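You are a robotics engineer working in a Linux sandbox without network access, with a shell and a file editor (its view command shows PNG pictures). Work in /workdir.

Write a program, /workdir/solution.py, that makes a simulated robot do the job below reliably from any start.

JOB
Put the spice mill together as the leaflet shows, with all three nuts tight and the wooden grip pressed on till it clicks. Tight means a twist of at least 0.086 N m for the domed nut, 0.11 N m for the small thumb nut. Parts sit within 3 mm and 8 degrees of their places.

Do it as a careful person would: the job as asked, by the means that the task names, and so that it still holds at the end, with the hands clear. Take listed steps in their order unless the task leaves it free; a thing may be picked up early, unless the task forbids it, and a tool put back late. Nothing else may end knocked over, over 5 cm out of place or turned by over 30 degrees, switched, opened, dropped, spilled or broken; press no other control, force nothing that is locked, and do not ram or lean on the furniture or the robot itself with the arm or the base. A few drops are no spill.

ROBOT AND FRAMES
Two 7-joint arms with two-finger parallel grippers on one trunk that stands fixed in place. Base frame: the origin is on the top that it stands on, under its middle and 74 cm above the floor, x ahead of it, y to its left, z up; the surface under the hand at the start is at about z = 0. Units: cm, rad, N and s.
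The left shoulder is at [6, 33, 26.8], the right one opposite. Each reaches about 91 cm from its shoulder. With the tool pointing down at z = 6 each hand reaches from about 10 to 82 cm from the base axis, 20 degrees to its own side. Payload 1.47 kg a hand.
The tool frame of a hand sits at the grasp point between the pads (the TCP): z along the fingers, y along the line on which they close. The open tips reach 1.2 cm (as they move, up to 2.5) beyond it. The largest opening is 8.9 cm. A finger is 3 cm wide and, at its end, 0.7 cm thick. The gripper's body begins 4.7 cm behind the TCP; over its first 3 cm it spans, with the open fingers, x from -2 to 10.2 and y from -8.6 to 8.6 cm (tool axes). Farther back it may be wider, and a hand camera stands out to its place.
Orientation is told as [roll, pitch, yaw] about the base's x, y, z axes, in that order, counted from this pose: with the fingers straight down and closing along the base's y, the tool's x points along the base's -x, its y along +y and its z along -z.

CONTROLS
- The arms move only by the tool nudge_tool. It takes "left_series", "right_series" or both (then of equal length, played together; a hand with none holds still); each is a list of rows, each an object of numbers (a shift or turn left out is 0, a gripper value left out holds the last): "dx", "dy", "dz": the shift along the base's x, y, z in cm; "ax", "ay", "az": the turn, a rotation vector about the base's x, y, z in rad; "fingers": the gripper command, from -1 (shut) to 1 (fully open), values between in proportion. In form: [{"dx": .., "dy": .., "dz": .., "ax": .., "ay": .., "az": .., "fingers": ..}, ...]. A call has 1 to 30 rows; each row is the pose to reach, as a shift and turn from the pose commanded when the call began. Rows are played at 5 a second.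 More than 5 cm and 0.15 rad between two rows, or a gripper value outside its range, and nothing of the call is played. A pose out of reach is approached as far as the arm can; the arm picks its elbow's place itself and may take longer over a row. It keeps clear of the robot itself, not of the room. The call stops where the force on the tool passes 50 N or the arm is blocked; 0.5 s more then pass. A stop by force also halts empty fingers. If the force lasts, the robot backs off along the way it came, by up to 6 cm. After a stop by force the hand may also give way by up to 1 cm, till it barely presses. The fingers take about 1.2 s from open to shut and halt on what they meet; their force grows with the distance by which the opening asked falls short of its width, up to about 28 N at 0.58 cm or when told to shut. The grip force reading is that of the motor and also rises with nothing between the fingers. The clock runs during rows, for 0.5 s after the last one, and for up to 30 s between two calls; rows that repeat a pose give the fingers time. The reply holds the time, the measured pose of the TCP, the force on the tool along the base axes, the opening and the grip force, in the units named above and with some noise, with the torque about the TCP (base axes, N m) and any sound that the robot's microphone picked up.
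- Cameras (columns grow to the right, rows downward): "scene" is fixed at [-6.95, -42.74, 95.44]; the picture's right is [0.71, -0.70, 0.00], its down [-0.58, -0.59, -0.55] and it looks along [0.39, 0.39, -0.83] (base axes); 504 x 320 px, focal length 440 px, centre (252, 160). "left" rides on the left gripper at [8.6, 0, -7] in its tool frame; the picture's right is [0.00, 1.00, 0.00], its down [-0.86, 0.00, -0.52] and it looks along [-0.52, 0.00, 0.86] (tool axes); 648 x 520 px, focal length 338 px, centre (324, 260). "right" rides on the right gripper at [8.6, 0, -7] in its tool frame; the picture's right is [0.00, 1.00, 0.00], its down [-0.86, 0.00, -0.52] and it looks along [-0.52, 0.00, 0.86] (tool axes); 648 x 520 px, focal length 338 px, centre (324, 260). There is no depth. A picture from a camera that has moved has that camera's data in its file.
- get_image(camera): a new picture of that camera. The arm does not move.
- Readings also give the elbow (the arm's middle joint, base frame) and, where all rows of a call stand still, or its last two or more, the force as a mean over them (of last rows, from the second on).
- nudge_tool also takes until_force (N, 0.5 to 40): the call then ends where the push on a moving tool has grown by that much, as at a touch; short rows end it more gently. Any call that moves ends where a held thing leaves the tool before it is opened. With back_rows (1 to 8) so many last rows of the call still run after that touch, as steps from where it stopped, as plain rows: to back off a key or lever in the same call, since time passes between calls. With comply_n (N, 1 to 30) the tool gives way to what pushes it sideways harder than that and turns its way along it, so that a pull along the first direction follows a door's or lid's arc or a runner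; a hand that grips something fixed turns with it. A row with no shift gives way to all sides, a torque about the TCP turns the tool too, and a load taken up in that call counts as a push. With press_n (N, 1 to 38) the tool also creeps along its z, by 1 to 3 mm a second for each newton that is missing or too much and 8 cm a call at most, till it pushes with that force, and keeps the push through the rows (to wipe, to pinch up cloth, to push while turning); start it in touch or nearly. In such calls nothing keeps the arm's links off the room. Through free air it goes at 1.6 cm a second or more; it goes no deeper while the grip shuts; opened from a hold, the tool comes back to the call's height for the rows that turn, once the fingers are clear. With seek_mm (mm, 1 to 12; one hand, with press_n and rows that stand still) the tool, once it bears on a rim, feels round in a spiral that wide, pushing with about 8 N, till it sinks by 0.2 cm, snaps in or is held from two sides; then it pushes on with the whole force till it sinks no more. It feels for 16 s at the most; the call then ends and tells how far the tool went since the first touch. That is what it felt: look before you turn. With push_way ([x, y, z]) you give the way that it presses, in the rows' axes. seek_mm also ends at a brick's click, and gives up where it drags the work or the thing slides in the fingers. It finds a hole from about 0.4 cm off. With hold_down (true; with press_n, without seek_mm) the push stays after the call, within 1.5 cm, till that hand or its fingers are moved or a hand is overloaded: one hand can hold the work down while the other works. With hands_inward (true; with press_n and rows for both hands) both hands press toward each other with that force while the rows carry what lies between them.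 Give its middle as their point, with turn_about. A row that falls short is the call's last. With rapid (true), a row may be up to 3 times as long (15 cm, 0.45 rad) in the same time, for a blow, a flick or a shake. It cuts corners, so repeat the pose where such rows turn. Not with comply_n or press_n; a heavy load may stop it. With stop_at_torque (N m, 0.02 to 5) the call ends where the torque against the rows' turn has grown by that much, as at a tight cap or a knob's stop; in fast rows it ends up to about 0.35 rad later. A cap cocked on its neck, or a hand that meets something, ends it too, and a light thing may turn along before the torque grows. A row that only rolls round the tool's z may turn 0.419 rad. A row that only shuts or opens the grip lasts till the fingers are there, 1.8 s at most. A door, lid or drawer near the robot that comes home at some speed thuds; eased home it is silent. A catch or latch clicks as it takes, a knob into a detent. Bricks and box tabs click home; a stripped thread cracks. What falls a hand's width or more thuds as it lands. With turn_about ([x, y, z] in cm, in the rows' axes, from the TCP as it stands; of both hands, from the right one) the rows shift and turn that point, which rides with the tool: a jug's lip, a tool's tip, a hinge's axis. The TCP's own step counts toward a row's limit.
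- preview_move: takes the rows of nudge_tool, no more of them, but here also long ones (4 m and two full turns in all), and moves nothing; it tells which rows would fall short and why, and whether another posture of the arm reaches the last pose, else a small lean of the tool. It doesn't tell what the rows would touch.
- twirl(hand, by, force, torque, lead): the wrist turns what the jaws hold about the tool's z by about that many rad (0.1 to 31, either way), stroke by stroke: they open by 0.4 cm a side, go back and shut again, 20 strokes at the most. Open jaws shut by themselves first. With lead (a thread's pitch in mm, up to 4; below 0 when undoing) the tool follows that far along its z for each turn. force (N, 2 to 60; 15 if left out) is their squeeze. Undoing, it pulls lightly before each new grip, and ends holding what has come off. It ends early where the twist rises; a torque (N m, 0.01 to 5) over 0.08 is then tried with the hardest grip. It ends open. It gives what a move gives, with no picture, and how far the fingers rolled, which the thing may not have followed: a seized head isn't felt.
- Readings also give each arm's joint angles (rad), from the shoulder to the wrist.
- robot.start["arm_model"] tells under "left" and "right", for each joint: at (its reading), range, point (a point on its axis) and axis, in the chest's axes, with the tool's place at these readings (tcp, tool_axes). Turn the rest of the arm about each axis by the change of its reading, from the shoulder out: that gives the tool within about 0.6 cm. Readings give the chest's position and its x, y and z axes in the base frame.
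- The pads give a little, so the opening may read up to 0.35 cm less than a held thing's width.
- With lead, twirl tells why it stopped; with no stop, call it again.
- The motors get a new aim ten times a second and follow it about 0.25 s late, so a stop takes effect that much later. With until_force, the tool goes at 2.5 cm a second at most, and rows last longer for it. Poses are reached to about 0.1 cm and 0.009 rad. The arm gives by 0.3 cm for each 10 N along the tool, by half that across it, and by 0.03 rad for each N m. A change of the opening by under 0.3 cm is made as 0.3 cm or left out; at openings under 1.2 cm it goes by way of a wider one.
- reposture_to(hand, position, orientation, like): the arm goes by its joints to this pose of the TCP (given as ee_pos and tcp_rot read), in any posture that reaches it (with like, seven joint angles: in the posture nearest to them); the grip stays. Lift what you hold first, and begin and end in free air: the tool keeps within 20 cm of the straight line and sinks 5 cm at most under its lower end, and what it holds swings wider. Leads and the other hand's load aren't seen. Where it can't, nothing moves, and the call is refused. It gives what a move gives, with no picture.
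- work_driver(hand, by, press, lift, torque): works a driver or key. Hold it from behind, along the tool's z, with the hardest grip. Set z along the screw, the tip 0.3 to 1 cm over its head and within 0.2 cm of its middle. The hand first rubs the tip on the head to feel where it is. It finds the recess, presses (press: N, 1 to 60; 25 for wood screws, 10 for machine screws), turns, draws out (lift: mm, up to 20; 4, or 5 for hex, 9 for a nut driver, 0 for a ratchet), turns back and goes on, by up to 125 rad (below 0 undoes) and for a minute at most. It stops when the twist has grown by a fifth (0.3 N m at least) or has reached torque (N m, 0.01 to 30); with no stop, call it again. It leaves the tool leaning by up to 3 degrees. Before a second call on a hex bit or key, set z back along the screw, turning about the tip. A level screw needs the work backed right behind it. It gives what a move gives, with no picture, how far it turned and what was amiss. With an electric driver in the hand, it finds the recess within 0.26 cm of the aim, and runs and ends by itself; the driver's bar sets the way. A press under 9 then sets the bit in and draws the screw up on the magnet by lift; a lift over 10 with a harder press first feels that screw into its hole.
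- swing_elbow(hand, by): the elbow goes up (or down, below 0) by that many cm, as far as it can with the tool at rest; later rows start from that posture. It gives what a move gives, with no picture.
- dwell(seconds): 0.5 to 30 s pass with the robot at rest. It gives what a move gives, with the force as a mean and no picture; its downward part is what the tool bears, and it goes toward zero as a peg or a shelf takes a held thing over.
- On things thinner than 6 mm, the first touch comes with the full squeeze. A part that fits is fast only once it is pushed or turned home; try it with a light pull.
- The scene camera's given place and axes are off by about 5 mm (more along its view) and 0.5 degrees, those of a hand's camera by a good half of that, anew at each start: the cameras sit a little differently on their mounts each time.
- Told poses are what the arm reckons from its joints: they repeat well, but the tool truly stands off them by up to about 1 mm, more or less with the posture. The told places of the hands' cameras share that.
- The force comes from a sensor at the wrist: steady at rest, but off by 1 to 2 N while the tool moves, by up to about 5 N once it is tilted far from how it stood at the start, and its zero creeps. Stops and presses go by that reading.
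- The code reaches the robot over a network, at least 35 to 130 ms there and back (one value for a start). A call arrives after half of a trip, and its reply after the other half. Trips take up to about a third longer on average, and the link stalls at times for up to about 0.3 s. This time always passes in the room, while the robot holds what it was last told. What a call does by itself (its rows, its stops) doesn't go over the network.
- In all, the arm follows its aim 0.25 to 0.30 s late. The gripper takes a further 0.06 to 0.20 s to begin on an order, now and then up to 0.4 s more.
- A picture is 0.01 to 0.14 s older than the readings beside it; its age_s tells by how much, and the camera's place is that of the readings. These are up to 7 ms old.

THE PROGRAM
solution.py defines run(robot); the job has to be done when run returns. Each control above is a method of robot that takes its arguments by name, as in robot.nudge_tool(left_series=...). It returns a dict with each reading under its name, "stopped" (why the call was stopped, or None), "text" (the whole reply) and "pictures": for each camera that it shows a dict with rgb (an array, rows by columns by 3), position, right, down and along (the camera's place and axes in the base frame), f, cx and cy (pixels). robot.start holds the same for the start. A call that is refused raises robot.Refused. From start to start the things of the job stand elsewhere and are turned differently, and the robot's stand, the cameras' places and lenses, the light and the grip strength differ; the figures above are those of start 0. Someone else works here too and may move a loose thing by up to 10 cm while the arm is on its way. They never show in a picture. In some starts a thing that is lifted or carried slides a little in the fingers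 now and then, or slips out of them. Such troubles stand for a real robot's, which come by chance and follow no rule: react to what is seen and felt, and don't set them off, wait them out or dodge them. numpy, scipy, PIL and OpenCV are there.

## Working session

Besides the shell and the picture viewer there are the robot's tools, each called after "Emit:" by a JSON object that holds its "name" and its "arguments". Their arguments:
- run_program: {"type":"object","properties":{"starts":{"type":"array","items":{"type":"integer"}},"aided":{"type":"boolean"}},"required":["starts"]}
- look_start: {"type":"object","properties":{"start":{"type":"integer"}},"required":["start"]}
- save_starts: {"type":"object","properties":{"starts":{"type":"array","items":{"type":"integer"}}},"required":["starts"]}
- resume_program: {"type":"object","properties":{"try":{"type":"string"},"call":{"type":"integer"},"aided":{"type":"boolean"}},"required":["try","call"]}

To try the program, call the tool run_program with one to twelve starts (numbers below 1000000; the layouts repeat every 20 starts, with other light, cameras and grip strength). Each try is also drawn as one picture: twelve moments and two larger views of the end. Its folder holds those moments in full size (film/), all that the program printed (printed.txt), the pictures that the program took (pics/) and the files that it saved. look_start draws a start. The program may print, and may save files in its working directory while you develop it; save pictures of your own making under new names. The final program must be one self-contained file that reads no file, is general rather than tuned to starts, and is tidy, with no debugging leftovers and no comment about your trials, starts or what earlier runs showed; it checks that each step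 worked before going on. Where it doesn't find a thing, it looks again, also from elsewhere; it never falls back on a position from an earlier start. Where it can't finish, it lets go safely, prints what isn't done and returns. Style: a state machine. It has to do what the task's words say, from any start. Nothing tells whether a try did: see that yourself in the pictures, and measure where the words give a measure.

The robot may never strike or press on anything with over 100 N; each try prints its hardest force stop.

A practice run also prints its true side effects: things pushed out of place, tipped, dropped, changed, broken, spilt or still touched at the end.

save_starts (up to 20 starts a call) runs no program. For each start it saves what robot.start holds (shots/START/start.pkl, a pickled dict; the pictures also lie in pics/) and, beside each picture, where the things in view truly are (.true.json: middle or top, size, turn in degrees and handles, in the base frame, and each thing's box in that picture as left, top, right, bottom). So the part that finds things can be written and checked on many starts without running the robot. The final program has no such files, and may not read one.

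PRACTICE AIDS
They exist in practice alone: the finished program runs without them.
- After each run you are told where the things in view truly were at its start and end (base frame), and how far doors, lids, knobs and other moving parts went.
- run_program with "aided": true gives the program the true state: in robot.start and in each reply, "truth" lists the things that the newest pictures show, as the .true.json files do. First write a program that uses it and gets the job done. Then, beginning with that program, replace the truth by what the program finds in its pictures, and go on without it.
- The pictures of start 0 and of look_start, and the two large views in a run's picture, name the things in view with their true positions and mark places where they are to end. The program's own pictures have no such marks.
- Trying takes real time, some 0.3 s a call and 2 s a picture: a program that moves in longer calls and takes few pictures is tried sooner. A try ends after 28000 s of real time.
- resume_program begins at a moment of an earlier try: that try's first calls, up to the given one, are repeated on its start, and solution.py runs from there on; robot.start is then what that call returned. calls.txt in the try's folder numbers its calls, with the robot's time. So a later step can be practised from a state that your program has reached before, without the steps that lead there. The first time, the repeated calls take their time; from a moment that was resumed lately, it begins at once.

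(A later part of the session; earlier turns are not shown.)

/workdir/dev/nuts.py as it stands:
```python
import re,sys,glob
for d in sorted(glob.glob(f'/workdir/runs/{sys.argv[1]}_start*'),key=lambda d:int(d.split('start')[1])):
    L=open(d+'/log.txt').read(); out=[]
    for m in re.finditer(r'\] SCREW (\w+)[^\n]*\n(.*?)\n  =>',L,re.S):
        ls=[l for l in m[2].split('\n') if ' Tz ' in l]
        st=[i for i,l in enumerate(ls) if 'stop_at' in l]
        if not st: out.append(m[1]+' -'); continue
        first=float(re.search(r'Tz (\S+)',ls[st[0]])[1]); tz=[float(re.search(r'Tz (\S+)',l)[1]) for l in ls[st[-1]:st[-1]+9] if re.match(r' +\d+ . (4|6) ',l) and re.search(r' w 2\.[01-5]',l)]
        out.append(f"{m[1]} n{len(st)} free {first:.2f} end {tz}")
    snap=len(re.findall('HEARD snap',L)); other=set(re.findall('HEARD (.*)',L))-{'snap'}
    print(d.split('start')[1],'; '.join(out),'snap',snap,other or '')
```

Emit:
{"name": "run_program", "arguments": {"starts": [140,141,142,143,144,145,146,147,148,149,150,151], "aided": false}}

```text
start 140: the program ran to its end; ended at 1932 s after 937 calls; force stops 0; side effects: none; picture: runs/034_start140/film.png
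truly, at the start (base frame, cm): spice mill box middle [38.5, 3.7, 4.8], turned -88.0 degrees; spice drawer middle [25.6, 20.5, 2.4], turned -90.0 degrees; mill spindle middle [41.5, 19.3, 7.4], turned -90.0 degrees; cone burr middle [43.4, 24.7, 1.8], turned 61.0 degrees; ring burr middle [43.9, 38.1, 1.6], turned 84.0 degrees; red hopper middle [28.0, 32.0, 3.3], turned 0.0 degrees; hopper cover middle [33.4, -34.5, 1.9], turned 5.0 degrees; spacer collar middle [27.6, -20.4, 1.3], turned 171.0 degrees; iron crank middle [45.0, -28.3, 2.0], turned -2.0 degrees; crank washer middle [22.5, -15.0, 2.0], turned -90.0 degrees; small thumb nut middle [26.2, -29.9, 1.8], turned 74.0 degrees; domed nut middle [47.4, -16.2, 1.6], turned -80.0 degrees; wooden crank grip middle [44.2, -35.5, 1.3], turned -98.0 degrees; crank board middle [32.5, -22.5, 1.3], turned -90.0 degrees; spice mill leaflet middle [58.4, 9.3, 13.3], turned -91.0 degrees; burr board middle [32.5, 26.5, 1.9], turned -90.0 degrees
truly, at the end (base frame, cm): spice mill box middle [38.6, 3.7, 4.8], turned -88.0 degrees; spice drawer middle [36.5, 3.6, 2.8], turned -88.0 degrees; ring burr middle [38.5, 3.7, 8.2], turned 94.0 degrees; red hopper middle [38.5, 3.8, 10.5], turned 92.0 degrees; hopper cover middle [38.5, 3.7, 13.7], turned 52.0 degrees; spacer collar middle [38.6, 3.7, 15.5], turned -152.0 degrees; iron crank middle [38.9, -0.5, 17.2], turned -86.0 degrees; crank washer middle [38.6, 3.7, 17.2], turned -84.0 degrees; small thumb nut middle [38.7, -3.1, 9.5], turned 104.0 degrees; small thumb nut middle [38.2, 10.5, 9.5], turned -156.0 degrees; domed nut middle [38.6, 3.7, 18.5], turned -147.0 degrees; wooden crank grip middle [39.2, -4.8, 18.3], turned -21.0 degrees; burr board middle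 [32.5, 26.5, 1.9], turned -90.0 degrees
CARRY: the cone slipped out
GRASP: the fingers met something beside the cone
SET_DOWN: the right thumb nut slipped out
CARRY: the left thumb nut slipped out
SET_DOWN: the grip slipped out
GRASP: the left arm fell short
The spice mill is put together.

start 141: the program ran to its end; ended at 542 s after 275 calls; force stops 0; side effects: none; picture: runs/034_start141/film.png
truly, at the start (base frame, cm): spice mill box middle [38.3, 11.4, 4.8], turned -100.0 degrees; spice drawer middle [25.6, 30.5, 2.4], turned -90.0 degrees; mill spindle middle [41.5, 29.3, 7.4], turned -90.0 degrees; cone burr middle [45.3, 33.0, 1.8], turned -178.0 degrees; ring burr middle [42.5, 46.2, 1.8], turned 88.0 degrees; red hopper middle [28.0, 42.0, 3.3], turned 0.0 degrees; hopper cover middle [35.4, -13.8, 2.1], turned -176.0 degrees; spacer collar middle [33.0, -2.3, 1.3], turned 93.0 degrees; iron crank middle [46.3, -4.0, 2.1], turned -170.0 degrees; crank washer middle [22.5, -5.0, 2.0], turned -90.0 degrees; small thumb nut middle [25.6, -14.8, 1.8], turned 22.0 degrees; domed nut middle [37.5, -24.7, 1.5], turned 10.0 degrees; wooden crank grip middle [45.4, -17.1, 2.1], turned -20.0 degrees; crank board middle [32.5, -12.5, 1.3], turned -90.0 degrees; spice mill leaflet middle [58.0, 21.0, 13.3], turned -90.0 degrees; burr board middle [32.5, 36.5, 1.9], turned -90.0 degrees
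truly, at the end (base frame, cm): spice mill box middle [38.9, 10.8, 4.8], turned -102.0 degrees; spice drawer middle [36.8, 11.2, 2.8], turned -102.0 degrees; mill spindle middle [38.6, 10.7, 11.6], turned -24.0 degrees; cone burr middle [38.7, 10.8, 8.2], turned -21.0 degrees; ring burr middle [38.5, 9.9, 9.6], turned -144.0 degrees; red hopper middle [28.0, 42.0, 3.3], turned 0.0 degrees; hopper cover middle [35.4, -13.8, 2.1], turned -176.0 degrees; spacer collar middle [33.0, -2.3, 1.3], turned 93.0 degrees; iron crank middle [46.3, -4.0, 2.1], turned -170.0 degrees; crank washer middle [22.5, -5.0, 2.0], turned -90.0 degrees; small thumb nut middle [25.6, -14.8, 1.8], turned 22.0 degrees; small thumb nut middle [8.1, -20.8, 1.0], turned 69.0 degrees; domed nut middle [37.5, -24.7, 1.5], turned 10.0 degrees; wooden crank grip middle [45.4, -17.1, 2.1], turned -20.0 degrees; burr board middle [32.5, 36.5, 1.9], turned -90.0 degrees
INSERT: the ring does not go in
SET_DOWN: the right arm fell short
SET_DOWN: the right arm fell short
SET_DOWN: the right arm fell short
SET_DOWN: the right arm fell short
SET_DOWN: the right arm fell short
SET_DOWN: the right arm fell short
SET_DOWN: the right arm fell short
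SET_DOWN: the right arm fell short
SET_DOWN: the right arm fell short
SET_DOWN: the right arm fell short
SET_DOWN: the right arm fell short
SET_DOWN: the right arm fell short
SET_DOWN: the right arm fell short
SET_DOWN: the right arm fell short
SET_DOWN: the right arm fell short
SET_DOWN: the right arm fell short
SET_DOWN: the right arm fell short
SET_DOWN: the right arm fell short
SET_DOWN: the right arm fell short
SET_DOWN: the right arm fell short
Not done: ring, hopper, right thumb nut, left thumb nut, cover, collar, crank, washer, domed nut, grip.

start 142: the program ran to its end; ended at 1667 s after 844 calls; force stops 0; side effects: none; picture: runs/034_start142/film.png
truly, at the start (base frame, cm): spice mill box middle [35.0, 10.1, 4.8], turned -93.0 degrees; spice drawer middle [25.6, 30.5, 2.4], turned -90.0 degrees; mill spindle middle [41.5, 29.3, 7.4], turned -90.0 degrees; cone burr middle [35.6, 30.1, 1.8], turned 75.0 degrees; ring burr middle [41.3, 39.2, 1.8], turned -50.0 degrees; red hopper middle [28.0, 42.0, 3.3], turned 0.0 degrees; hopper cover middle [32.4, -13.2, 2.1], turned 88.0 degrees; spacer collar middle [46.9, -23.3, 1.0], turned 27.0 degrees; iron crank middle [39.5, -12.8, 2.3], turned -99.0 degrees; crank washer middle [22.5, -5.0, 2.0], turned -90.0 degrees; small thumb nut middle [16.7, -15.2, 1.0], turned -11.0 degrees; small thumb nut middle [24.8, -26.0, 1.0], turned -133.0 degrees; domed nut middle [34.9, -23.4, 1.9], turned 36.0 degrees; wooden crank grip middle [51.6, -14.7, 1.3], turned -178.0 degrees; crank board middle [32.5, -12.5, 1.3], turned -90.0 degrees; spice mill leaflet middle [58.0, 21.0, 13.3], turned -90.0 degrees
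truly, at the end (base frame, cm): spice mill box middle [35.0, 10.2, 4.8], turned -94.0 degrees; spice drawer middle [32.9, 10.3, 2.8], turned -94.0 degrees; ring burr middle [35.0, 10.2, 8.2], turned -95.0 degrees; red hopper middle [34.9, 10.3, 10.5], turned 86.0 degrees; hopper cover middle [34.9, 10.3, 13.7], turned -149.0 degrees; spacer collar middle [34.9, 10.2, 15.5], turned 91.0 degrees; iron crank middle [34.6, 6.0, 17.2], turned -94.0 degrees; crank washer middle [34.9, 10.2, 17.2], turned -59.0 degrees; small thumb nut middle [34.4, 3.5, 9.5], turned 33.0 degrees; small thumb nut middle [35.5, 17.0, 9.5], turned 165.0 degrees; domed nut middle [34.9, 10.2, 18.5], turned 20.0 degrees; wooden crank grip middle [34.3, 1.7, 18.3], turned -112.0 degrees; burr board middle [32.5, 36.5, 1.9], turned -90.0 degrees
The spice mill is put together.

start 143: the program ran to its end; ended at 1574 s after 793 calls; force stops 0; side effects: none; picture: runs/034_start143/film.png
truly, at the start (base frame, cm): spice mill box middle [35.5, 11.9, 4.8], turned -96.0 degrees; spice drawer middle [25.6, 30.5, 2.4], turned -90.0 degrees; mill spindle middle [41.5, 29.3, 7.4], turned -90.0 degrees; cone burr middle [43.1, 33.6, 1.8], turned -166.0 degrees; ring burr middle [41.5, 43.5, 1.8], turned -90.0 degrees; red hopper middle [28.0, 42.0, 3.3], turned 0.0 degrees; hopper cover middle [30.4, -15.2, 2.1], turned -16.0 degrees; spacer collar middle [47.3, -16.4, 1.0], turned -121.0 degrees; iron crank middle [42.6, -8.5, 2.0], turned -18.0 degrees; crank washer middle [22.5, -5.0, 2.0], turned -90.0 degrees; small thumb nut middle [20.9, -15.8, 1.8], turned 130.0 degrees; domed nut middle [36.4, -0.4, 1.5], turned 71.0 degrees; wooden crank grip middle [40.2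, -25.4, 1.3], turned -152.0 degrees; crank board middle [32.5, -12.5, 1.3], turned -90.0 degrees; spice mill leaflet middle [58.0, 21.0, 13.3], turned -90.0 degrees; burr board middle [32.5, 36.5, 1.9], turned -90.0 degrees
truly, at the end (base frame, cm): spice mill box middle [35.4, 11.9, 4.8], turned -96.0 degrees; spice drawer middle [33.4, 12.2, 2.8], turned -96.0 degrees; red hopper middle [35.4, 12.0, 10.5], turned 85.0 degrees; hopper cover middle [35.4, 11.9, 13.7], turned 129.0 degrees; iron crank middle [35.3, 7.7, 17.2], turned -92.0 degrees; small thumb nut middle [34.7, 5.1, 9.5], turned -29.0 degrees; domed nut middle [35.4, 11.9, 18.5], turned 109.0 degrees; wooden crank grip middle [35.1, 3.4, 18.4], turned -168.0 degrees; burr board middle [32.5, 36.5, 1.9], turned -90.0 degrees
PRESS_ON: the left hand was stopped: stopped in row 4 (left hand): the held thing left the tool; the commanded pose is now the measured one
The spice mill is put together.

start 144: the program ran to its end; ended at 1600 s after 809 calls; force stops 0; side effects: none; picture: runs/034_start144/film.png
truly, at the start (base frame, cm): spice mill box middle [36.1, 7.2, 4.8], turned -91.0 degrees; spice drawer middle [25.6, 25.5, 2.4], turned -90.0 degrees; mill spindle middle [41.5, 24.3, 7.4], turned -90.0 degrees; cone burr middle [38.2, 29.7, 1.8], turned -63.0 degrees; ring burr middle [42.9, 39.1, 1.8], turned -135.0 degrees; red hopper middle [28.0, 37.0, 3.3], turned 0.0 degrees; hopper cover middle [29.2, -20.6, 2.1], turned 96.0 degrees; spacer collar middle [36.9, -12.0, 1.3], turned 2.0 degrees; iron crank middle [45.3, -20.4, 2.0], turned 17.0 degrees; crank washer middle [22.5, -10.0, 2.0], turned -90.0 degrees; small thumb nut middle [20.2, -20.5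, 1.8], turned -90.0 degrees; small thumb nut middle [26.0, -34.2, 1.0], turned 163.0 degrees; domed nut middle [47.8, -12.2, 1.5], turned 36.0 degrees; wooden crank grip middle [45.8, -29.6, 1.6], turned -89.0 degrees; crank board middle [32.5, -17.5, 1.3], turned -90.0 degrees; spice mill leaflet middle [58.0, 16.0, 13.3], turned -90.0 degrees
truly, at the end (base frame, cm): spice mill box middle [36.2, 7.4, 4.8], turned -95.0 degrees; spice drawer middle [34.1, 7.5, 2.8], turned -95.0 degrees; ring burr middle [36.0, 7.4, 8.2], turned 86.0 degrees; red hopper middle [36.1, 7.5, 10.5], turned 86.0 degrees; hopper cover middle [36.1, 7.5, 13.7], turned 118.0 degrees; spacer collar middle [36.1, 7.5, 15.5], turned 120.0 degrees; iron crank middle [35.9, 3.2, 17.2], turned -94.0 degrees; crank washer middle [36.1, 7.4, 17.2], turned 108.0 degrees; small thumb nut middle [36.7, 14.2, 9.5], turned 55.0 degrees; small thumb nut middle [35.5, 0.7, 9.5], turned 136.0 degrees; domed nut middle [36.1, 7.4, 18.4], turned -90.0 degrees; wooden crank grip middle [35.6, -1.1, 18.4], turned 117.0 degrees; burr board middle [32.5, 31.5, 1.9], turned -90.0 degrees
The spice mill is put together.

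start 145: the program ran to its end; ended at 1742 s after 882 calls; force stops 0; side effects: none; picture: runs/034_start145/film.png
truly, at the start (base frame, cm): spice mill box middle [39.8, 2.2, 4.8], turned -91.0 degrees; spice drawer middle [25.6, 20.5, 2.4], turned -90.0 degrees; mill spindle middle [41.5, 19.3, 7.4], turned -90.0 degrees; cone burr middle [42.7, 14.6, 1.5], turned 152.0 degrees; ring burr middle [43.4, 31.7, 1.8], turned -26.0 degrees; red hopper middle [28.0, 32.0, 3.3], turned 0.0 degrees; hopper cover middle [34.2, -30.3, 2.1], turned -147.0 degrees; spacer collar middle [32.8, -21.0, 1.3], turned 51.0 degrees; iron crank middle [47.5, -19.9, 1.6], turned 88.0 degrees; crank washer middle [22.5, -15.0, 2.0], turned -90.0 degrees; small thumb nut middle [9.3, -22.9, 1.0], turned -125.0 degrees; small thumb nut middle [16.9, -33.7, 1.0], turned -145.0 degrees; domed nut middle [28.2, -15.3, 1.9], turned -161.0 degrees; wooden crank grip middle [42.3, -20.6, 2.1], turned -92.0 degrees; spice mill leaflet middle [58.0, 11.0, 13.3], turned -90.0 degrees; crank board middle [32.5, -22.5, 1.3], turned -90.0 degrees
truly, at the end (base frame, cm): spice mill box middle [39.8, 2.2, 4.8], turned -91.0 degrees; spice drawer middle [37.7, 2.2, 2.8], turned -91.0 degrees; ring burr middle [39.7, 2.2, 8.2], turned 89.0 degrees; red hopper middle [39.7, 2.3, 10.5], turned 90.0 degrees; hopper cover middle [39.7, 2.2, 13.7], turned -76.0 degrees; spacer collar middle [39.7, 2.2, 15.5], turned 160.0 degrees; iron crank middle [39.7, -2.0, 17.2], turned -91.0 degrees; crank washer middle [39.8, 2.3, 17.2], turned -97.0 degrees; small thumb nut middle [39.8, 9.0, 9.5], turned -86.0 degrees; small thumb nut middle [39.6, -4.6, 9.5], turned 82.0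 degrees; domed nut middle [39.8, 2.2, 18.5], turned -36.0 degrees; wooden crank grip middle [39.7, -6.3, 18.4], turned -49.0 degrees; burr board middle [32.5, 26.5, 1.9], turned -90.0 degrees
INSERT: the hopper does not go in
GRASP: the right arm fell short
The spice mill is put together.

start 146: the program ran to its end; ended at 2079 s after 1122 calls; force stops 0; side effects: none; picture: runs/034_start146/film.png
truly, at the start (base frame, cm): spice mill box middle [37.9, 13.8, 4.8], turned -88.0 degrees; spice drawer middle [25.6, 30.5, 2.4], turned -90.0 degrees; mill spindle middle [41.5, 29.3, 7.4], turned -90.0 degrees; cone burr middle [44.0, 35.7, 1.8], turned 35.0 degrees; ring burr middle [43.3, 43.1, 1.8], turned -90.0 degrees; red hopper middle [28.0, 42.0, 3.3], turned 0.0 degrees; hopper cover middle [31.3, -2.9, 2.1], turned -5.0 degrees; spacer collar middle [44.0, -15.3, 1.3], turned 0.0 degrees; iron crank middle [44.8, -21.6, 2.0], turned -29.0 degrees; crank washer middle [22.5, -5.0, 2.0], turned -90.0 degrees; small thumb nut middle [19.1, -14.6, 1.8], turned -88.0 degrees; small thumb nut middle [31.1, -30.5, 1.0], turned 142.0 degrees; domed nut middle [22.5, -10.5, 1.9], turned -90.0 degrees; wooden crank grip middle [41.9, -2.0, 2.1], turned 144.0 degrees; crank board middle [32.5, -12.5, 1.3], turned -90.0 degrees; spice mill leaflet middle [58.0, 21.0, 13.3], turned -90.0 degrees
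truly, at the end (base frame, cm): spice mill box middle [38.0, 13.8, 4.8], turned -85.0 degrees; spice drawer middle [35.9, 13.7, 2.8], turned -85.0 degrees; red hopper middle [37.8, 13.9, 10.5], turned 95.0 degrees; hopper cover middle [37.9, 13.9, 13.7], turned -89.0 degrees; iron crank middle [38.2, 9.7, 17.2], turned -86.0 degrees; small thumb nut middle [38.4, 7.1, 9.5], turned -155.0 degrees; small thumb nut middle [37.4, 20.6, 9.5], turned 33.0 degrees; domed nut middle [37.9, 13.8, 18.4], turned 3.0 degrees; wooden crank grip middle [38.5, 5.4, 18.4], turned -178.0 degrees; burr board middle [32.5, 36.5, 1.9], turned -90.0 degrees
INSERT: the ring does not go in
INSERT: the hopper does not go in
INSERT: the hopper does not go in
START_THREAD: the domed nut did not find its thread
CARRY: the grip slipped out
INSERT: the grip does not go in
The spice mill is put together.

start 147: the program ran to its end; ended at 1651 s after 835 calls; force stops 0; side effects: none; picture: runs/034_start147/film.png
truly, at the start (base frame, cm): spice mill box middle [35.4, 2.7, 4.8], turned -90.0 degrees; spice drawer middle [33.3, 19.4, 2.4], turned 23.0 degrees; mill spindle middle [41.5, 19.3, 7.4], turned -90.0 degrees; cone burr middle [41.5, 26.5, 1.8], turned -90.0 degrees; ring burr middle [41.5, 33.5, 1.8], turned -90.0 degrees; red hopper middle [28.0, 32.0, 3.3], turned 0.0 degrees; hopper cover middle [33.0, -28.0, 2.1], turned -90.0 degrees; spacer collar middle [47.2, -31.9, 1.0], turned -77.0 degrees; iron crank middle [43.5, -15.8, 2.8], turned 41.0 degrees; crank washer middle [22.5, -15.0, 2.0], turned -90.0 degrees; small thumb nut middle [11.7, -23.1, 1.0], turned -141.0 degrees; small thumb nut middle [26.7, -38.7, 1.0], turned -79.0 degrees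; domed nut middle [24.7, -20.7, 1.9], turned -55.0 degrees; wooden crank grip middle [42.5, -27.0, 2.1], turned 112.0 degrees; crank board middle [32.5, -22.5, 1.3], turned -90.0 degrees; spice mill leaflet middle [58.0, 11.0, 13.3], turned -90.0 degrees
truly, at the end (base frame, cm): spice mill box middle [35.6, 2.7, 4.8], turned -90.0 degrees; spice drawer middle [33.5, 2.7, 2.8], turned -90.0 degrees; red hopper middle [35.5, 2.8, 10.5], turned -91.0 degrees; hopper cover middle [35.5, 2.7, 13.7], turned -34.0 degrees; spacer collar middle [35.5, 2.7, 15.5], turned 108.0 degrees; iron crank middle [35.6, -1.5, 17.2], turned -89.0 degrees; crank washer middle [35.5, 2.7, 17.2], turned -112.0 degrees; small thumb nut middle [35.5, -4.1, 9.5], turned 104.0 degrees; small thumb nut middle [35.5, 9.5, 9.5], turned -125.0 degrees; domed nut middle [35.5, 2.7, 18.4], turned -91.0 degrees; wooden crank grip middle [35.7, -5.8, 18.3], turned -46.0 degrees; burr board middle [32.5, 26.5, 1.9], turned -90.0 degrees
The spice mill is put together.

start 148: the program ran to its end; ended at 1640 s after 818 calls; force stops 0; side effects: none; picture: runs/034_start148/film.png
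truly, at the start (base frame, cm): spice mill box middle [32.1, 0.1, 4.8], turned -91.0 degrees; spice drawer middle [20.6, 20.5, 2.4], turned -90.0 degrees; mill spindle middle [36.5, 19.3, 7.4], turned -90.0 degrees; cone burr middle [38.7, 25.9, 1.8], turned 33.0 degrees; ring burr middle [36.5, 33.5, 1.8], turned -90.0 degrees; red hopper middle [23.0, 32.0, 3.3], turned 0.0 degrees; hopper cover middle [29.7, -31.4, 2.1], turned 14.0 degrees; spacer collar middle [38.9, -13.7, 1.3], turned -51.0 degrees; iron crank middle [35.8, -20.5, 2.0], turned -169.0 degrees; crank washer middle [17.5, -15.0, 2.0], turned -90.0 degrees; small thumb nut middle [13.7, -22.0, 1.8], turned -176.0 degrees; small thumb nut middle [16.0, -27.2, 1.8], turned -79.0 degrees; domed nut middle [17.5, -20.5, 1.9], turned -90.0 degrees; wooden crank grip middle [23.8, -22.8, 2.1], turned -33.0 degrees; spice mill leaflet middle [53.0, 11.0, 13.3], turned -90.0 degrees; crank board middle [27.5, -22.5, 1.3], turned -90.0 degrees
truly, at the end (base frame, cm): spice mill box middle [32.2, 0.1, 4.8], turned -89.0 degrees; spice drawer middle [30.0, 0.0, 2.8], turned -88.0 degrees; ring burr middle [32.0, 0.1, 8.2], turned -87.0 degrees; red hopper middle [32.1, 0.2, 10.5], turned -88.0 degrees; hopper cover middle [32.1, 0.1, 13.7], turned 75.0 degrees; spacer collar middle [32.2, 0.1, 15.5], turned -133.0 degrees; iron crank middle [32.5, -4.1, 17.2], turned -85.0 degrees; crank washer middle [32.2, 0.1, 17.2], turned -122.0 degrees; small thumb nut middle [31.9, 6.9, 9.5], turned -101.0 degrees; small thumb nut middle [32.2, -6.7, 9.5], turned -153.0 degrees; domed nut middle [32.2, 0.1, 18.5], turned -176.0 degrees; wooden crank grip middle [32.9, -8.4, 18.3], turned -26.0 degrees; burr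 board middle [27.5, 26.5, 1.9], turned -90.0 degrees
The spice mill is put together.

start 149: the program ran to its end; ended at 1609 s after 804 calls; force stops 0; side effects: none; picture: runs/034_start149/film.png
truly, at the start (base frame, cm): spice mill box middle [36.6, -5.0, 4.8], turned -86.0 degrees; mill spindle middle [41.5, 14.3, 7.4], turned -90.0 degrees; cone burr middle [38.0, 13.3, 1.8], turned -7.0 degrees; ring burr middle [45.0, 32.6, 1.7], turned 7.0 degrees; red hopper middle [35.5, 30.6, 3.3], turned -88.0 degrees; hopper cover middle [31.9, -27.9, 2.1], turned -4.0 degrees; spacer collar middle [37.0, -17.5, 1.3], turned -68.0 degrees; iron crank middle [44.2, -40.2, 1.8], turned -109.0 degrees; crank washer middle [22.5, -20.0, 2.0], turned -90.0 degrees; small thumb nut middle [16.6, -26.1, 1.0], turned 146.0 degrees; small thumb nut middle [22.5, -43.9, 1.0], turned -4.0 degrees; domed nut middle [43.4, -30.3, 1.9], turned -70.0 degrees; wooden crank grip middle [37.1, -40.8, 1.3], turned -39.0 degrees; spice mill leaflet middle [58.5, 5.0, 13.3], turned -90.0 degrees; burr board middle [32.5, 21.5, 1.9], turned -90.0 degrees; crank board middle [32.5, -27.5, 1.3], turned -90.0 degrees
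truly, at the end (base frame, cm): spice mill box middle [36.6, -5.0, 4.8], turned -87.0 degrees; spice drawer middle [34.5, -5.1, 2.8], turned -87.0 degrees; ring burr middle [36.5, -4.9, 8.2], turned 94.0 degrees; red hopper middle [36.4, -4.9, 10.5], turned -87.0 degrees; hopper cover middle [36.4, -4.9, 13.7], turned 23.0 degrees; spacer collar middle [36.4, -4.9, 15.5], turned -16.0 degrees; iron crank middle [36.9, -9.1, 17.2], turned -83.0 degrees; crank washer middle [36.4, -4.9, 17.2], turned 172.0 degrees; small thumb nut middle [36.9, -11.8, 9.5], turned -46.0 degrees; small thumb nut middle [36.1, 1.8, 9.5], turned 147.0 degrees; domed nut middle [36.4, -4.9, 18.5], turned -178.0 degrees; wooden crank grip middle [37.4, -13.4, 18.4], turned -43.0 degrees; crank board middle [32.5, -27.5, 1.3], turned -90.0 degrees
PRESS_ON: the right hand was stopped: stopped in row 4 (right hand): the held thing left the tool; the commanded pose is now the measured one
The spice mill is put together.

start 150: the program ran to its end; ended at 1797 s after 889 calls; force stops 0; side effects: none; picture: runs/034_start150/film.png
truly, at the start (base frame, cm): spice mill box middle [31.0, 2.6, 4.8], turned -85.0 degrees; spice drawer middle [20.6, 20.5, 2.4], turned -90.0 degrees; mill spindle middle [36.5, 19.3, 7.4], turned -90.0 degrees; cone burr middle [39.4, 23.6, 1.8], turned 146.0 degrees; ring burr middle [36.5, 33.5, 1.8], turned -90.0 degrees; red hopper middle [23.0, 32.0, 3.3], turned 0.0 degrees; hopper cover middle [27.2, -24.6, 2.1], turned 11.0 degrees; spacer collar middle [31.0, -11.7, 1.3], turned 26.0 degrees; iron crank middle [38.7, -16.8, 2.8], turned -5.0 degrees; crank washer middle [17.5, -15.0, 2.0], turned -90.0 degrees; small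 thumb nut middle [16.0, -22.4, 1.8], turned -137.0 degrees; small thumb nut middle [20.2, -37.8, 1.0], turned -23.0 degrees; domed nut middle [42.8, -28.1, 1.5], turned 72.0 degrees; wooden crank grip middle [39.0, -8.0, 1.3], turned 35.0 degrees; spice mill leaflet middle [53.0, 11.0, 13.3], turned -90.0 degrees; crank board middle [27.5, -22.5, 1.3], turned -90.0 degrees
truly, at the end (base frame, cm): spice mill box middle [31.3, 3.1, 4.8], turned -85.0 degrees; spice drawer middle [29.2, 3.0, 2.8], turned -84.0 degrees; red hopper middle [31.2, 3.2, 10.5], turned -85.0 degrees; hopper cover middle [31.2, 3.2, 13.7], turned 57.0 degrees; spacer collar middle [31.2, 3.2, 15.5], turned 123.0 degrees; iron crank middle [31.8, -1.0, 17.2], turned -82.0 degrees; crank washer middle [31.2, 3.2, 17.2], turned 147.0 degrees; small thumb nut middle [31.8, -3.6, 9.5], turned -42.0 degrees; small thumb nut middle [30.6, 9.9, 9.5], turned -113.0 degrees; domed nut middle [31.2, 3.1, 18.4], turned -94.0 degrees; wooden crank grip middle [32.4, -5.3, 18.4], turned -70.0 degrees; burr board middle [27.5, 26.5, 1.9], turned -90.0 degrees
SET_DOWN: refused: it found no way there; nothing moved
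The spice mill is put together.

start 151: the program ran to its end; ended at 1776 s after 911 calls; force stops 0; side effects: none; picture: runs/034_start151/film.png
truly, at the start (base frame, cm): spice mill box middle [34.3, 9.1, 4.8], turned -89.0 degrees; spice drawer middle [20.6, 25.5, 2.4], turned -90.0 degrees; mill spindle middle [36.5, 24.3, 7.4], turned -90.0 degrees; cone burr middle [32.1, 22.1, 1.8], turned -3.0 degrees; ring burr middle [36.1, 33.9, 1.8], turned -50.0 degrees; red hopper middle [23.0, 37.0, 3.3], turned 0.0 degrees; hopper cover middle [28.0, -23.0, 2.1], turned -90.0 degrees; spacer collar middle [42.0, -11.1, 1.1], turned 73.0 degrees; iron crank middle [34.5, -12.1, 2.7], turned -134.0 degrees; crank washer middle [17.5, -10.0, 2.0], turned -90.0 degrees; small thumb nut middle [17.5, -20.8, 1.8], turned -90.0 degrees; small thumb nut middle [1.4, -21.1, 1.0], turned -135.0 degrees; domed nut middle [24.4, -12.0, 1.9], turned -149.0 degrees; wooden crank grip middle [35.4, -23.7, 2.1], turned 8.0 degrees; spice mill leaflet middle [53.0, 16.0, 13.3], turned -90.0 degrees; crank board middle [27.5, -17.5, 1.3], turned -90.0 degrees
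truly, at the end (base frame, cm): spice mill box middle [34.3, 9.0, 4.8], turned -89.0 degrees; spice drawer middle [32.1, 9.0, 2.8], turned -89.0 degrees; red hopper middle [34.2, 9.1, 10.5], turned -88.0 degrees; hopper cover middle [34.1, 9.1, 13.7], turned -54.0 degrees; spacer collar middle [34.1, 9.0, 15.5], turned 20.0 degrees; iron crank middle [34.3, 4.8, 17.2], turned -87.0 degrees; small thumb nut middle [34.3, 2.2, 9.5], turned 86.0 degrees; small thumb nut middle [34.0, 15.8, 9.5], turned 152.0 degrees; domed nut middle [34.1, 9.0, 18.4], turned 78.0 degrees; wooden crank grip middle [34.5, 0.5, 18.4], turned 135.0 degrees; burr board middle [27.5, 31.5, 1.9], turned -90.0 degrees
START_THREAD: the domed nut did not find its thread
GRASP: the left arm fell short
GRASP: the left arm fell short
The spice mill is put together.
```

```bash
cd /workdir; cp -r src old/src034; python dev/nuts.py 034 | cut -c1-200; grep -a -n "FIND ring" runs/034_start141/log.txt | head -2; awk '/FIND ring/{f=1} f' runs/034_start141/log.txt | grep -av " pic " | head -120 | cut -c1-200
```

```text
140 right n19 free -0.02 end [-0.17, 0.18]; left n18 free 0.03 end [-0.06, 0.07, 0.15, 0.1, 0.12, 0.08, 0.1, 0.2]; domed n18 free -0.03 end [-0.1, -0.05, 0.09, 0.08, 0.09, 0.13] snap 1 {'thud'}
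141  snap 0 
142 right n18 free 0.02 end [-0.05, 0.08, 0.09, 0.08, 0.12, 0.2]; left n19 free 0.02 end [-0.08, 0.08, 0.16]; domed n18 free 0.01 end [-0.07, 0.01, 0.15] snap 1 
143 right n18 free 0.01 end [-0.12, 0.14, 0.14, 0.21]; left n19 free 0.01 end [-0.05, 0.17]; domed n18 free 0.01 end [-0.14, 0.0, 0.17] snap 1 
144 right n19 free 0.00 end [-0.09, 0.18]; left n18 free 0.01 end [-0.09, 0.04, 0.07, 0.15, 0.1, 0.18]; domed n18 free 0.00 end [-0.11, -0.02, 0.13] snap 1 
145 right n19 free 0.01 end [-0.08, 0.13, 0.13, 0.13, 0.19]; left n18 free 0.05 end [-0.04, 0.1, 0.15, 0.15, 0.31]; domed n18 free 0.00 end [-0.1, -0.02, 0.15] snap 1 
146 right n21 free 0.02 end [-0.01, 0.17]; left n21 free 0.01 end [-0.02, 0.17]; domed n18 free 0.02 end [] snap 1 {'thud'}
147 right n19 free 0.00 end [-0.14, 0.13, 0.07, 0.17]; left n18 free -0.01 end [-0.18, 0.11, 0.16]; domed n18 free -0.01 end [-0.13, 0.0, 0.17] snap 1 
148 right n19 free 0.01 end [-0.14, 0.1, 0.1, 0.11, 0.22]; left n18 free -0.01 end [-0.09, 0.15, 0.17]; domed n18 free 0.00 end [-0.11, -0.02, 0.16] snap 1 
149 right n18 free 0.00 end [-0.07, 0.17]; left n19 free 0.03 end [-0.06, 0.08, 0.09, 0.14, 0.19]; domed n18 free -0.01 end [-0.12, -0.02, 0.12, 0.13] snap 1 
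150 right n19 free 0.02 end [-0.03, 0.14, 0.11, 0.17]; left n18 free 0.00 end [-0.13, 0.11, 0.07, 0.18]; domed n18 free 0.02 end [-0.09, 0.01, 0.19] snap 1 
151 right n18 free 0.02 end [-0.06, 0.06, 0.13, 0.15, 0.19]; left n18 free 0.00 end [-0.07, 0.13, 0.13, 0.18]; domed n18 free 0.01 end [-0.08, 0.0, 0.11, 0.1, 0.11, 0.12, 0.12, 0.13, 0.19] snap 1 
233:[158 325s] FIND ring
[158 325s] FIND ring
    159 l 7  p 38.56,11.91,28.04 r -0.00,0.58,0.87 w 5.90 F 0.5,-0.4,-0.2 Tz -0.070
    160 l reposture_to  p 42.36,45.01,28.01 r -0.00,-0.08,1.05 w 5.90 F 0.5,-0.4,-0.1 Tz -0.010
    161 l 8  p 42.39,44.97,15.04 r -0.00,-0.08,1.05 w 5.90 F 0.1,0.0,0.2 Tz -0.020
    162 l 2  p 42.38,44.98,15.03 r -0.00,-0.08,1.05 w 0.61 F 0.3,-0.1,0.1 Tz -0.010
    164 l reposture_to  p 39.95,49.03,14.45 r 0.00,-0.28,-0.70 w 0.61 F 0.0,-0.3,0.5 Tz 0.000
  => CHOOSE cpu 1.3 ring at [42.6  46.22  1.8 ] tilt 0 yaw 2
[165 340s] CHOOSE ring
  => GRASP cpu 16.5 left seat True cost 1.0 x 0.0 lean -0.59 aside 1 depth 0.4 open 6.5 drop 0.00
[165 340s] GRASP ring
    166 l reposture_to  p 42.48,46.36,8.26 r -0.00,-0.58,-0.74 w 0.61 F 0.1,-0.4,0.3 Tz 0.000
    167 l 2  p 42.45,46.39,8.26 r -0.00,-0.59,-0.74 w 6.55 F 0.4,-0.4,0.3 Tz -0.010
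    169 l 3 until_force=20 p 42.45,46.39,8.25 r -0.00,-0.59,-0.74 w 6.55 F 0.2,-0.4,0.3 Tz 0.000
    170 l 16 until_force=4 p 42.39,46.28,4.30 r -0.00,-0.59,-0.74 w 6.55 F 0.1,-0.5,0.2 Tz 0.020
    171 l 2  p 42.37,46.29,4.29 r 0.00,-0.59,-0.74 w 4.75 F -0.6,-0.6,1.2 Tz 0.020
    172 l 11 until_force=12 p 42.38,46.24,7.71 r 0.00,-0.59,-0.74 w 4.75 F 0.1,-0.6,-1.0 Tz 0.010
  => CARRY cpu 0.1 ring at [42.54 46.09  5.22] tilt 0 yaw 2
[172 372s] CARRY ring
    173 l 11  p 42.36,46.28,28.04 r 0.00,-0.59,-0.74 w 4.75 F 0.2,-0.7,-1.2 Tz 0.010
    174 l reposture_to  p 38.57,11.21,28.02 r 0.00,-0.59,2.18 w 4.75 F 0.3,0.2,-0.8 Tz 0.010
    175 l 4  p 38.52,11.28,25.30 r 0.00,-0.59,2.18 w 4.75 F 0.2,0.2,-1.0 Tz 0.010
    176 r 2  p 19.97,-54.96,32.01 r -0.00,0.00,2.15 w 0.00 F 0.2,-0.1,0.2 Tz -0.010
    177 r reposture_to  p 41.69,-37.95,30.04 r 0.46,-0.19,-1.91 w 0.00 F 0.1,-0.1,0.7 Tz 0.010
    178 r reposture_to  p 27.18,2.03,28.66 r 0.00,-0.83,0.70 w 0.00 F 0.8,0.1,-1.0 Tz 0.080
  => LINE_UP cpu 2.0 ring at [38.38 11.34 22.87] tilt 0 yaw 171
[180 386s] LINE_UP ring
    181 l 3 until_force=20 p 38.61,11.51,25.24 r -0.01,-0.59,2.17 w 4.75 F 0.5,0.0,-1.1 Tz 0.020
    182 l 8 until_force=3 p 38.62,11.49,22.31 r -0.01,-0.59,2.17 w 4.75 F 0.0,0.1,-0.9 Tz -0.020
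    185 l 3 until_force=20 p 38.61,11.49,22.29 r 0.00,-0.59,2.15 w 4.75 F 0.1,-0.1,-0.9 Tz 0.000
  => INSERT cpu 0.7 ring at [38.51 11.52 19.82] tilt 0 yaw 169
[185 392s] INSERT ring
    186 l 30 until_force=3 p 38.46,11.52,17.83 r 0.00,-0.59,2.16 w 4.75 F 0.3,0.4,-1.0 Tz 0.040
    187 l 30 until_force=3 p 38.46,11.46,13.32 r 0.00,-0.59,2.16 w 4.75 F 0.3,0.0,-0.7 Tz 0.010
    188 l 1 until_force=3 p 38.46,11.46,13.36 r 0.00,-0.59,2.16 w 4.75 F 0.4,0.1,-0.8 Tz 0.020
  => LINE_UP cpu 0.0 ring at [38.36 11.49 10.89] tilt 0 yaw 169
[188 407s] LINE_UP ring
    189 l 3 until_force=20 p 38.45,11.48,13.33 r 0.00,-0.58,2.16 w 4.75 F 0.2,-0.1,-0.8 Tz 0.010
    190 l 1 until_force=3 p 38.46,11.47,13.32 r 0.00,-0.58,2.16 w 4.75 F 0.2,-0.1,-0.8 Tz 0.010
    193 l 3 until_force=20 p 38.51,11.40,13.17 r 0.00,-0.59,2.11 w 4.75 F 0.2,0.0,-1.0 Tz 0.010
    196 l 3 until_force=20 p 38.39,11.40,13.23 r -0.01,-0.59,2.12 w 4.75 F 0.6,0.0,-1.1 Tz 0.040
  => INSERT cpu 2.1 ring at [38.32 11.44 10.81] tilt 0 yaw 169
[196 414s] INSERT ring
    197 l 19 until_force=3 p 38.44,11.43,11.49 r -0.01,-0.59,2.11 w 4.75 F 0.2,0.0,1.1 Tz 0.010 STOP stopped in row 15 (left hand): the force on the tool changed
    198 l 14 press_n=2 p 38.45,11.54,11.45 r -0.01,-0.59,2.11 w 4.79 F 1.2,2.1,-1.5 Tz 0.060
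    199 l 7 until_force=3 p 38.46,11.52,11.40 r -0.02,-0.59,2.12 w 4.79 F 0.1,1.1,0.5 Tz 0.050 STOP stopped in row 3 (left hand): the force on the tool changed 
    200 l 14 press_n=2 p 38.33,11.61,11.26 r -0.00,-0.60,2.11 w 4.75 F -2.4,2.6,-0.6 Tz -0.070
    201 l 6 until_force=3 p 38.33,11.62,11.11 r -0.00,-0.59,2.11 w 4.75 F -1.3,2.1,-1.4 Tz -0.010 STOP stopped in row 3 (left hand): the force on the tool changed 
    202 l 14 press_n=2 p 38.42,11.52,11.11 r -0.01,-0.59,2.10 w 4.72 F -0.2,2.4,-1.4 Tz -0.330
    203 l 5 until_force=3 p 38.43,11.51,11.11 r -0.00,-0.59,2.10 w 4.72 F -1.8,3.3,0.7 Tz -0.300 STOP stopped in row 2 (left hand): the force on the tool changed 
    204 l 14 press_n=2 p 38.39,11.52,11.40 r -0.01,-0.59,2.11 w 4.57 F -3.2,2.4,1.7 Tz -0.070
    205 l 7 until_force=3 p 38.38,11.55,11.40 r -0.01,-0.59,2.11 w 4.57 F -1.6,1.9,-0.6 Tz -0.020 STOP stopped in row 3 (left hand): the force on the tool changed 
    206 l 4 until_force=20 p 38.49,11.46,13.18 r -0.01,-0.59,2.11 w 4.57 F 0.6,0.0,-1.4 Tz 0.030
  => LINE_UP cpu 0.0 ring at [38.41 11.51 10.76] tilt 0 yaw 169
[206 439s] LINE_UP ring
    207 l 3 until_force=20 p 38.42,11.42,13.23 r 0.00,-0.59,2.11 w 4.57 F 0.4,0.2,-1.4 Tz 0.020
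    208 l 1 until_force=3 p 38.51,11.51,13.17 r 0.00,-0.59,2.11 w 4.57 F 0.4,0.1,-1.4 Tz 0.010
    211 l 9 until_force=20 p 38.70,11.35,13.34 r 0.00,-0.58,2.94 w 4.57 F 0.5,0.0,-1.2 Tz 0.000
    214 l 9 until_force=20 p 38.76,11.16,13.26 r -0.00,-0.59,2.10 w 4.57 F 0.5,0.2,-1.4 Tz 0.040
    217 l 8 until_force=20 p 38.62,11.03,13.24 r -0.01,-0.59,1.44 w 4.57 F 0.4,0.4,-1.2 Tz 0.010
  => INSERT cpu 2.7 ring at [38.75 11.23 10.76] tilt 0 yaw 169
[217 452s] INSERT ring
    218 l 19 until_force=3 p 38.63,11.07,12.20 r -0.01,-0.59,1.44 w 4.54 F 0.4,0.1,0.3 Tz 0.020 STOP stopped in row 10 (left hand): the force on the tool changed
    219 l 14 press_n=2 p 38.60,11.04,12.20 r -0.00,-0.59,1.44 w 4.54 F -0.8,-0.8,0.6 Tz -0.030
    220 l 12 until_force=3 p 38.62,11.06,12.20 r -0.01,-0.59,1.44 w 4.54 F 0.1,-0.2,0.5 Tz -0.010 STOP stopped in row 2 (left hand): the force on the tool changed 
    221 l 14 press_n=2 p 38.58,10.99,12.25 r -0.00,-0.59,1.43 w 4.46 F 0.9,-0.3,0.4 Tz 0.010
    222 l 12 until_force=3 p 38.57,11.03,12.25 r -0.01,-0.59,1.44 w 4.46 F 0.5,0.4,0.7 Tz 0.020 STOP stopped in row 3 (left hand): the force on the tool changed 
    223 l 14 press_n=2 p 38.59,11.06,12.27 r -0.00,-0.59,1.44 w 4.46 F 0.3,0.0,-0.1 Tz -0.020
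    224 l 12 until_force=3 p 38.61,11.06,12.27 r -0.00,-0.59,1.44 w 4.46 F 0.7,0.2,0.2 Tz 0.000 STOP stopped in row 3 (left hand): the force on the tool changed 
    225 l 14 press_n=2 p 38.57,11.05,12.32 r -0.01,-0.59,1.44 w 4.46 F 0.2,-0.1,-1.2 Tz 0.000
    226 l 12 until_force=3 p 38.63,11.07,12.27 r -0.01,-0.59,1.44 w 4.46 F 0.1,0.1,0.5 Tz 0.000 STOP stopped in row 3 (left hand): the force on the tool changed 
    227 l 3 until_force=20 p 38.55,11.02,13.26 r -0.01,-0.59,1.44 w 4.46 F 0.1,-0.2,-1.4 Tz -0.010
  => TROUBLE the ring does not go in cpu 0.0 ring at [38.68 11.22 10.78] tilt 0 yaw 169
[227 475s] RECOVER ring
  => SET_DOWN cpu 4.7 ring at [38.68 11.22 10.78] tilt 0 yaw 169
[227 475s] SET_DOWN ring
    228 r 5  p 27.16,2.02,33.32 r 0.00,-0.83,0.70 w 0.00 F 0.5,0.2,-0.7 Tz 0.050
    229 r 3 until_force=20 p 27.17,2.02,33.28 r 0.00,-0.83,0.70 w 0.00 F 0.4,0.3,-0.7 Tz 0.030
  => TROUBLE the right arm fell short cpu 0.1 ring at [38.67 11.24 10.73] tilt 0 yaw 169
[229 482s] RECOVER ring
  => SET_DOWN cpu 3.4 ring at [38.67 11.24 10.73] tilt 0 yaw 169
[229 482s] SET_DOWN ring
    230 r 3 until_force=20 p 27.17,2.02,33.29 r 0.00,-0.83,0.70 w 0.00 F 0.6,0.3,-0.6 Tz 0.040
    231 r 3 until_force=20 p 27.17,2.02,33.29 r 0.00,-0.83,0.70 w 0.00 F 0.4,0.2,-0.8 Tz 0.040
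  => TROUBLE the right arm fell short cpu 0.0 ring at [38.67 11.24 10.73] tilt 0 yaw 169
[231 487s] RECOVER ring
  => SET_DOWN cpu 3.6 ring at [38.67 11.24 10.73] tilt 0 yaw 169
[231 487s] SET_DOWN ring
    232 r 3 until_force=20 p 27.17,2.02,33.29 r 0.00,-0.83,0.70 w 0.00 F 0.6,0.1,-0.6 Tz 0.050
    233 r 3 until_force=20 p 27.17,2.02,33.29 r 0.00,-0.83,0.70 w 0.00 F 0.5,0.3,-0.6 Tz 0.040
  => TROUBLE the right arm fell short cpu 0.1 ring at [38.67 11.24 10.73] tilt 0 yaw 169
[233 493s] RECOVER ring
  => SET_DOWN cpu 3.7 ring at [38.67 11.24 10.73] tilt 0 yaw 169
[233 493s] SET_DOWN ring
    234 r 3 until_force=20 p 27.17,2.02,33.29 r 0.00,-0.83,0.70 w 0.00 F 0.6,0.3,-0.7 Tz 0.040
    235 r 3 until_force=20 p 27.17,2.02,33.29 r 0.00,-0.83,0.70 w 0.00 F 0.6,0.2,-0.7 Tz 0.050
  => TROUBLE the right arm fell short cpu 0.1 ring at [38.67 11.24 10.73] tilt 0 yaw 169
[235 498s] RECOVER ring
  => SET_DOWN cpu 0.0 ring at [38.67 11.24 10.73] tilt 0 yaw 169
[235 498s] SET_DOWN ring
    236 r 3 until_force=20 p 27.17,2.02,33.29 r 0.00,-0.83,0.70 w 0.00 F 0.5,0.2,-0.6 Tz 0.050
    237 r 3 until_force=20 p 27.17,2.02,33.29 r 0.00,-0.83,0.70 w 0.00 F 0.5,0.2,-0.7 Tz 0.050
  => TROUBLE the right arm fell short cpu 0.0 ring at [38.67 11.24 10.73] tilt 0 yaw 169
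[237 500s] RECOVER ring
  => SET_DOWN cpu 0.0 ring at [38.67 11.24 10.73] tilt 0 yaw 169
[237 500s] SET_DOWN ring
    238 r 3 until_force=20 p 27.17,2.02,33.29 r 0.00,-0.83,0.70 w 0.00 F 0.5,0.2,-0.6 Tz 0.040
    239 r 3 until_force=20 p 27.17,2.02,33.29 r 0.00,-0.83,0.70 w 0.00 F 0.6,0.1,-0.6 Tz 0.060
  => TROUBLE the right arm fell short cpu 0.1 ring at [38.67 11.24 10.73] tilt 0 yaw 169
[239 502s] RECOVER ring
  => SET_DOWN cpu 0.0 ring at [38.67 11.24 10.73] tilt 0 yaw 169
[239 502s] SET_DOWN ring
    240 r 3 until_force=20 p 27.17,2.02,33.29 r 0.00,-0.83,0.70 w 0.00 F 0.5,0.2,-0.7 Tz 0.050
    241 r 3 until_force=20 p 27.17,2.02,33.29 r 0.00,-0.83,0.70 w 0.00 F 0.6,0.0,-0.7 Tz 0.070
  => TROUBLE the right arm fell short cpu 0.0 ring at [38.67 11.24 10.73] tilt 0 yaw 169
[241 504s] RECOVER ring
  => SET_DOWN cpu 0.0 ring at [38.67 11.24 10.73] tilt 0 yaw 169
[241 504s] SET_DOWN ring
    242 r 3 until_force=20 p 27.17,2.02,33.29 r 0.00,-0.83,0.70 w 0.00 F 0.5,0.2,-0.7 Tz 0.050
    243 r 3 until_force=20 p 27.17,2.02,33.29 r 0.00,-0.83,0.70 w 0.00 F 0.6,0.2,-0.6 Tz 0.060
  => TROUBLE the right arm fell short cpu 0.0 ring at [38.67 11.24 10.73] tilt 0 yaw 169
```

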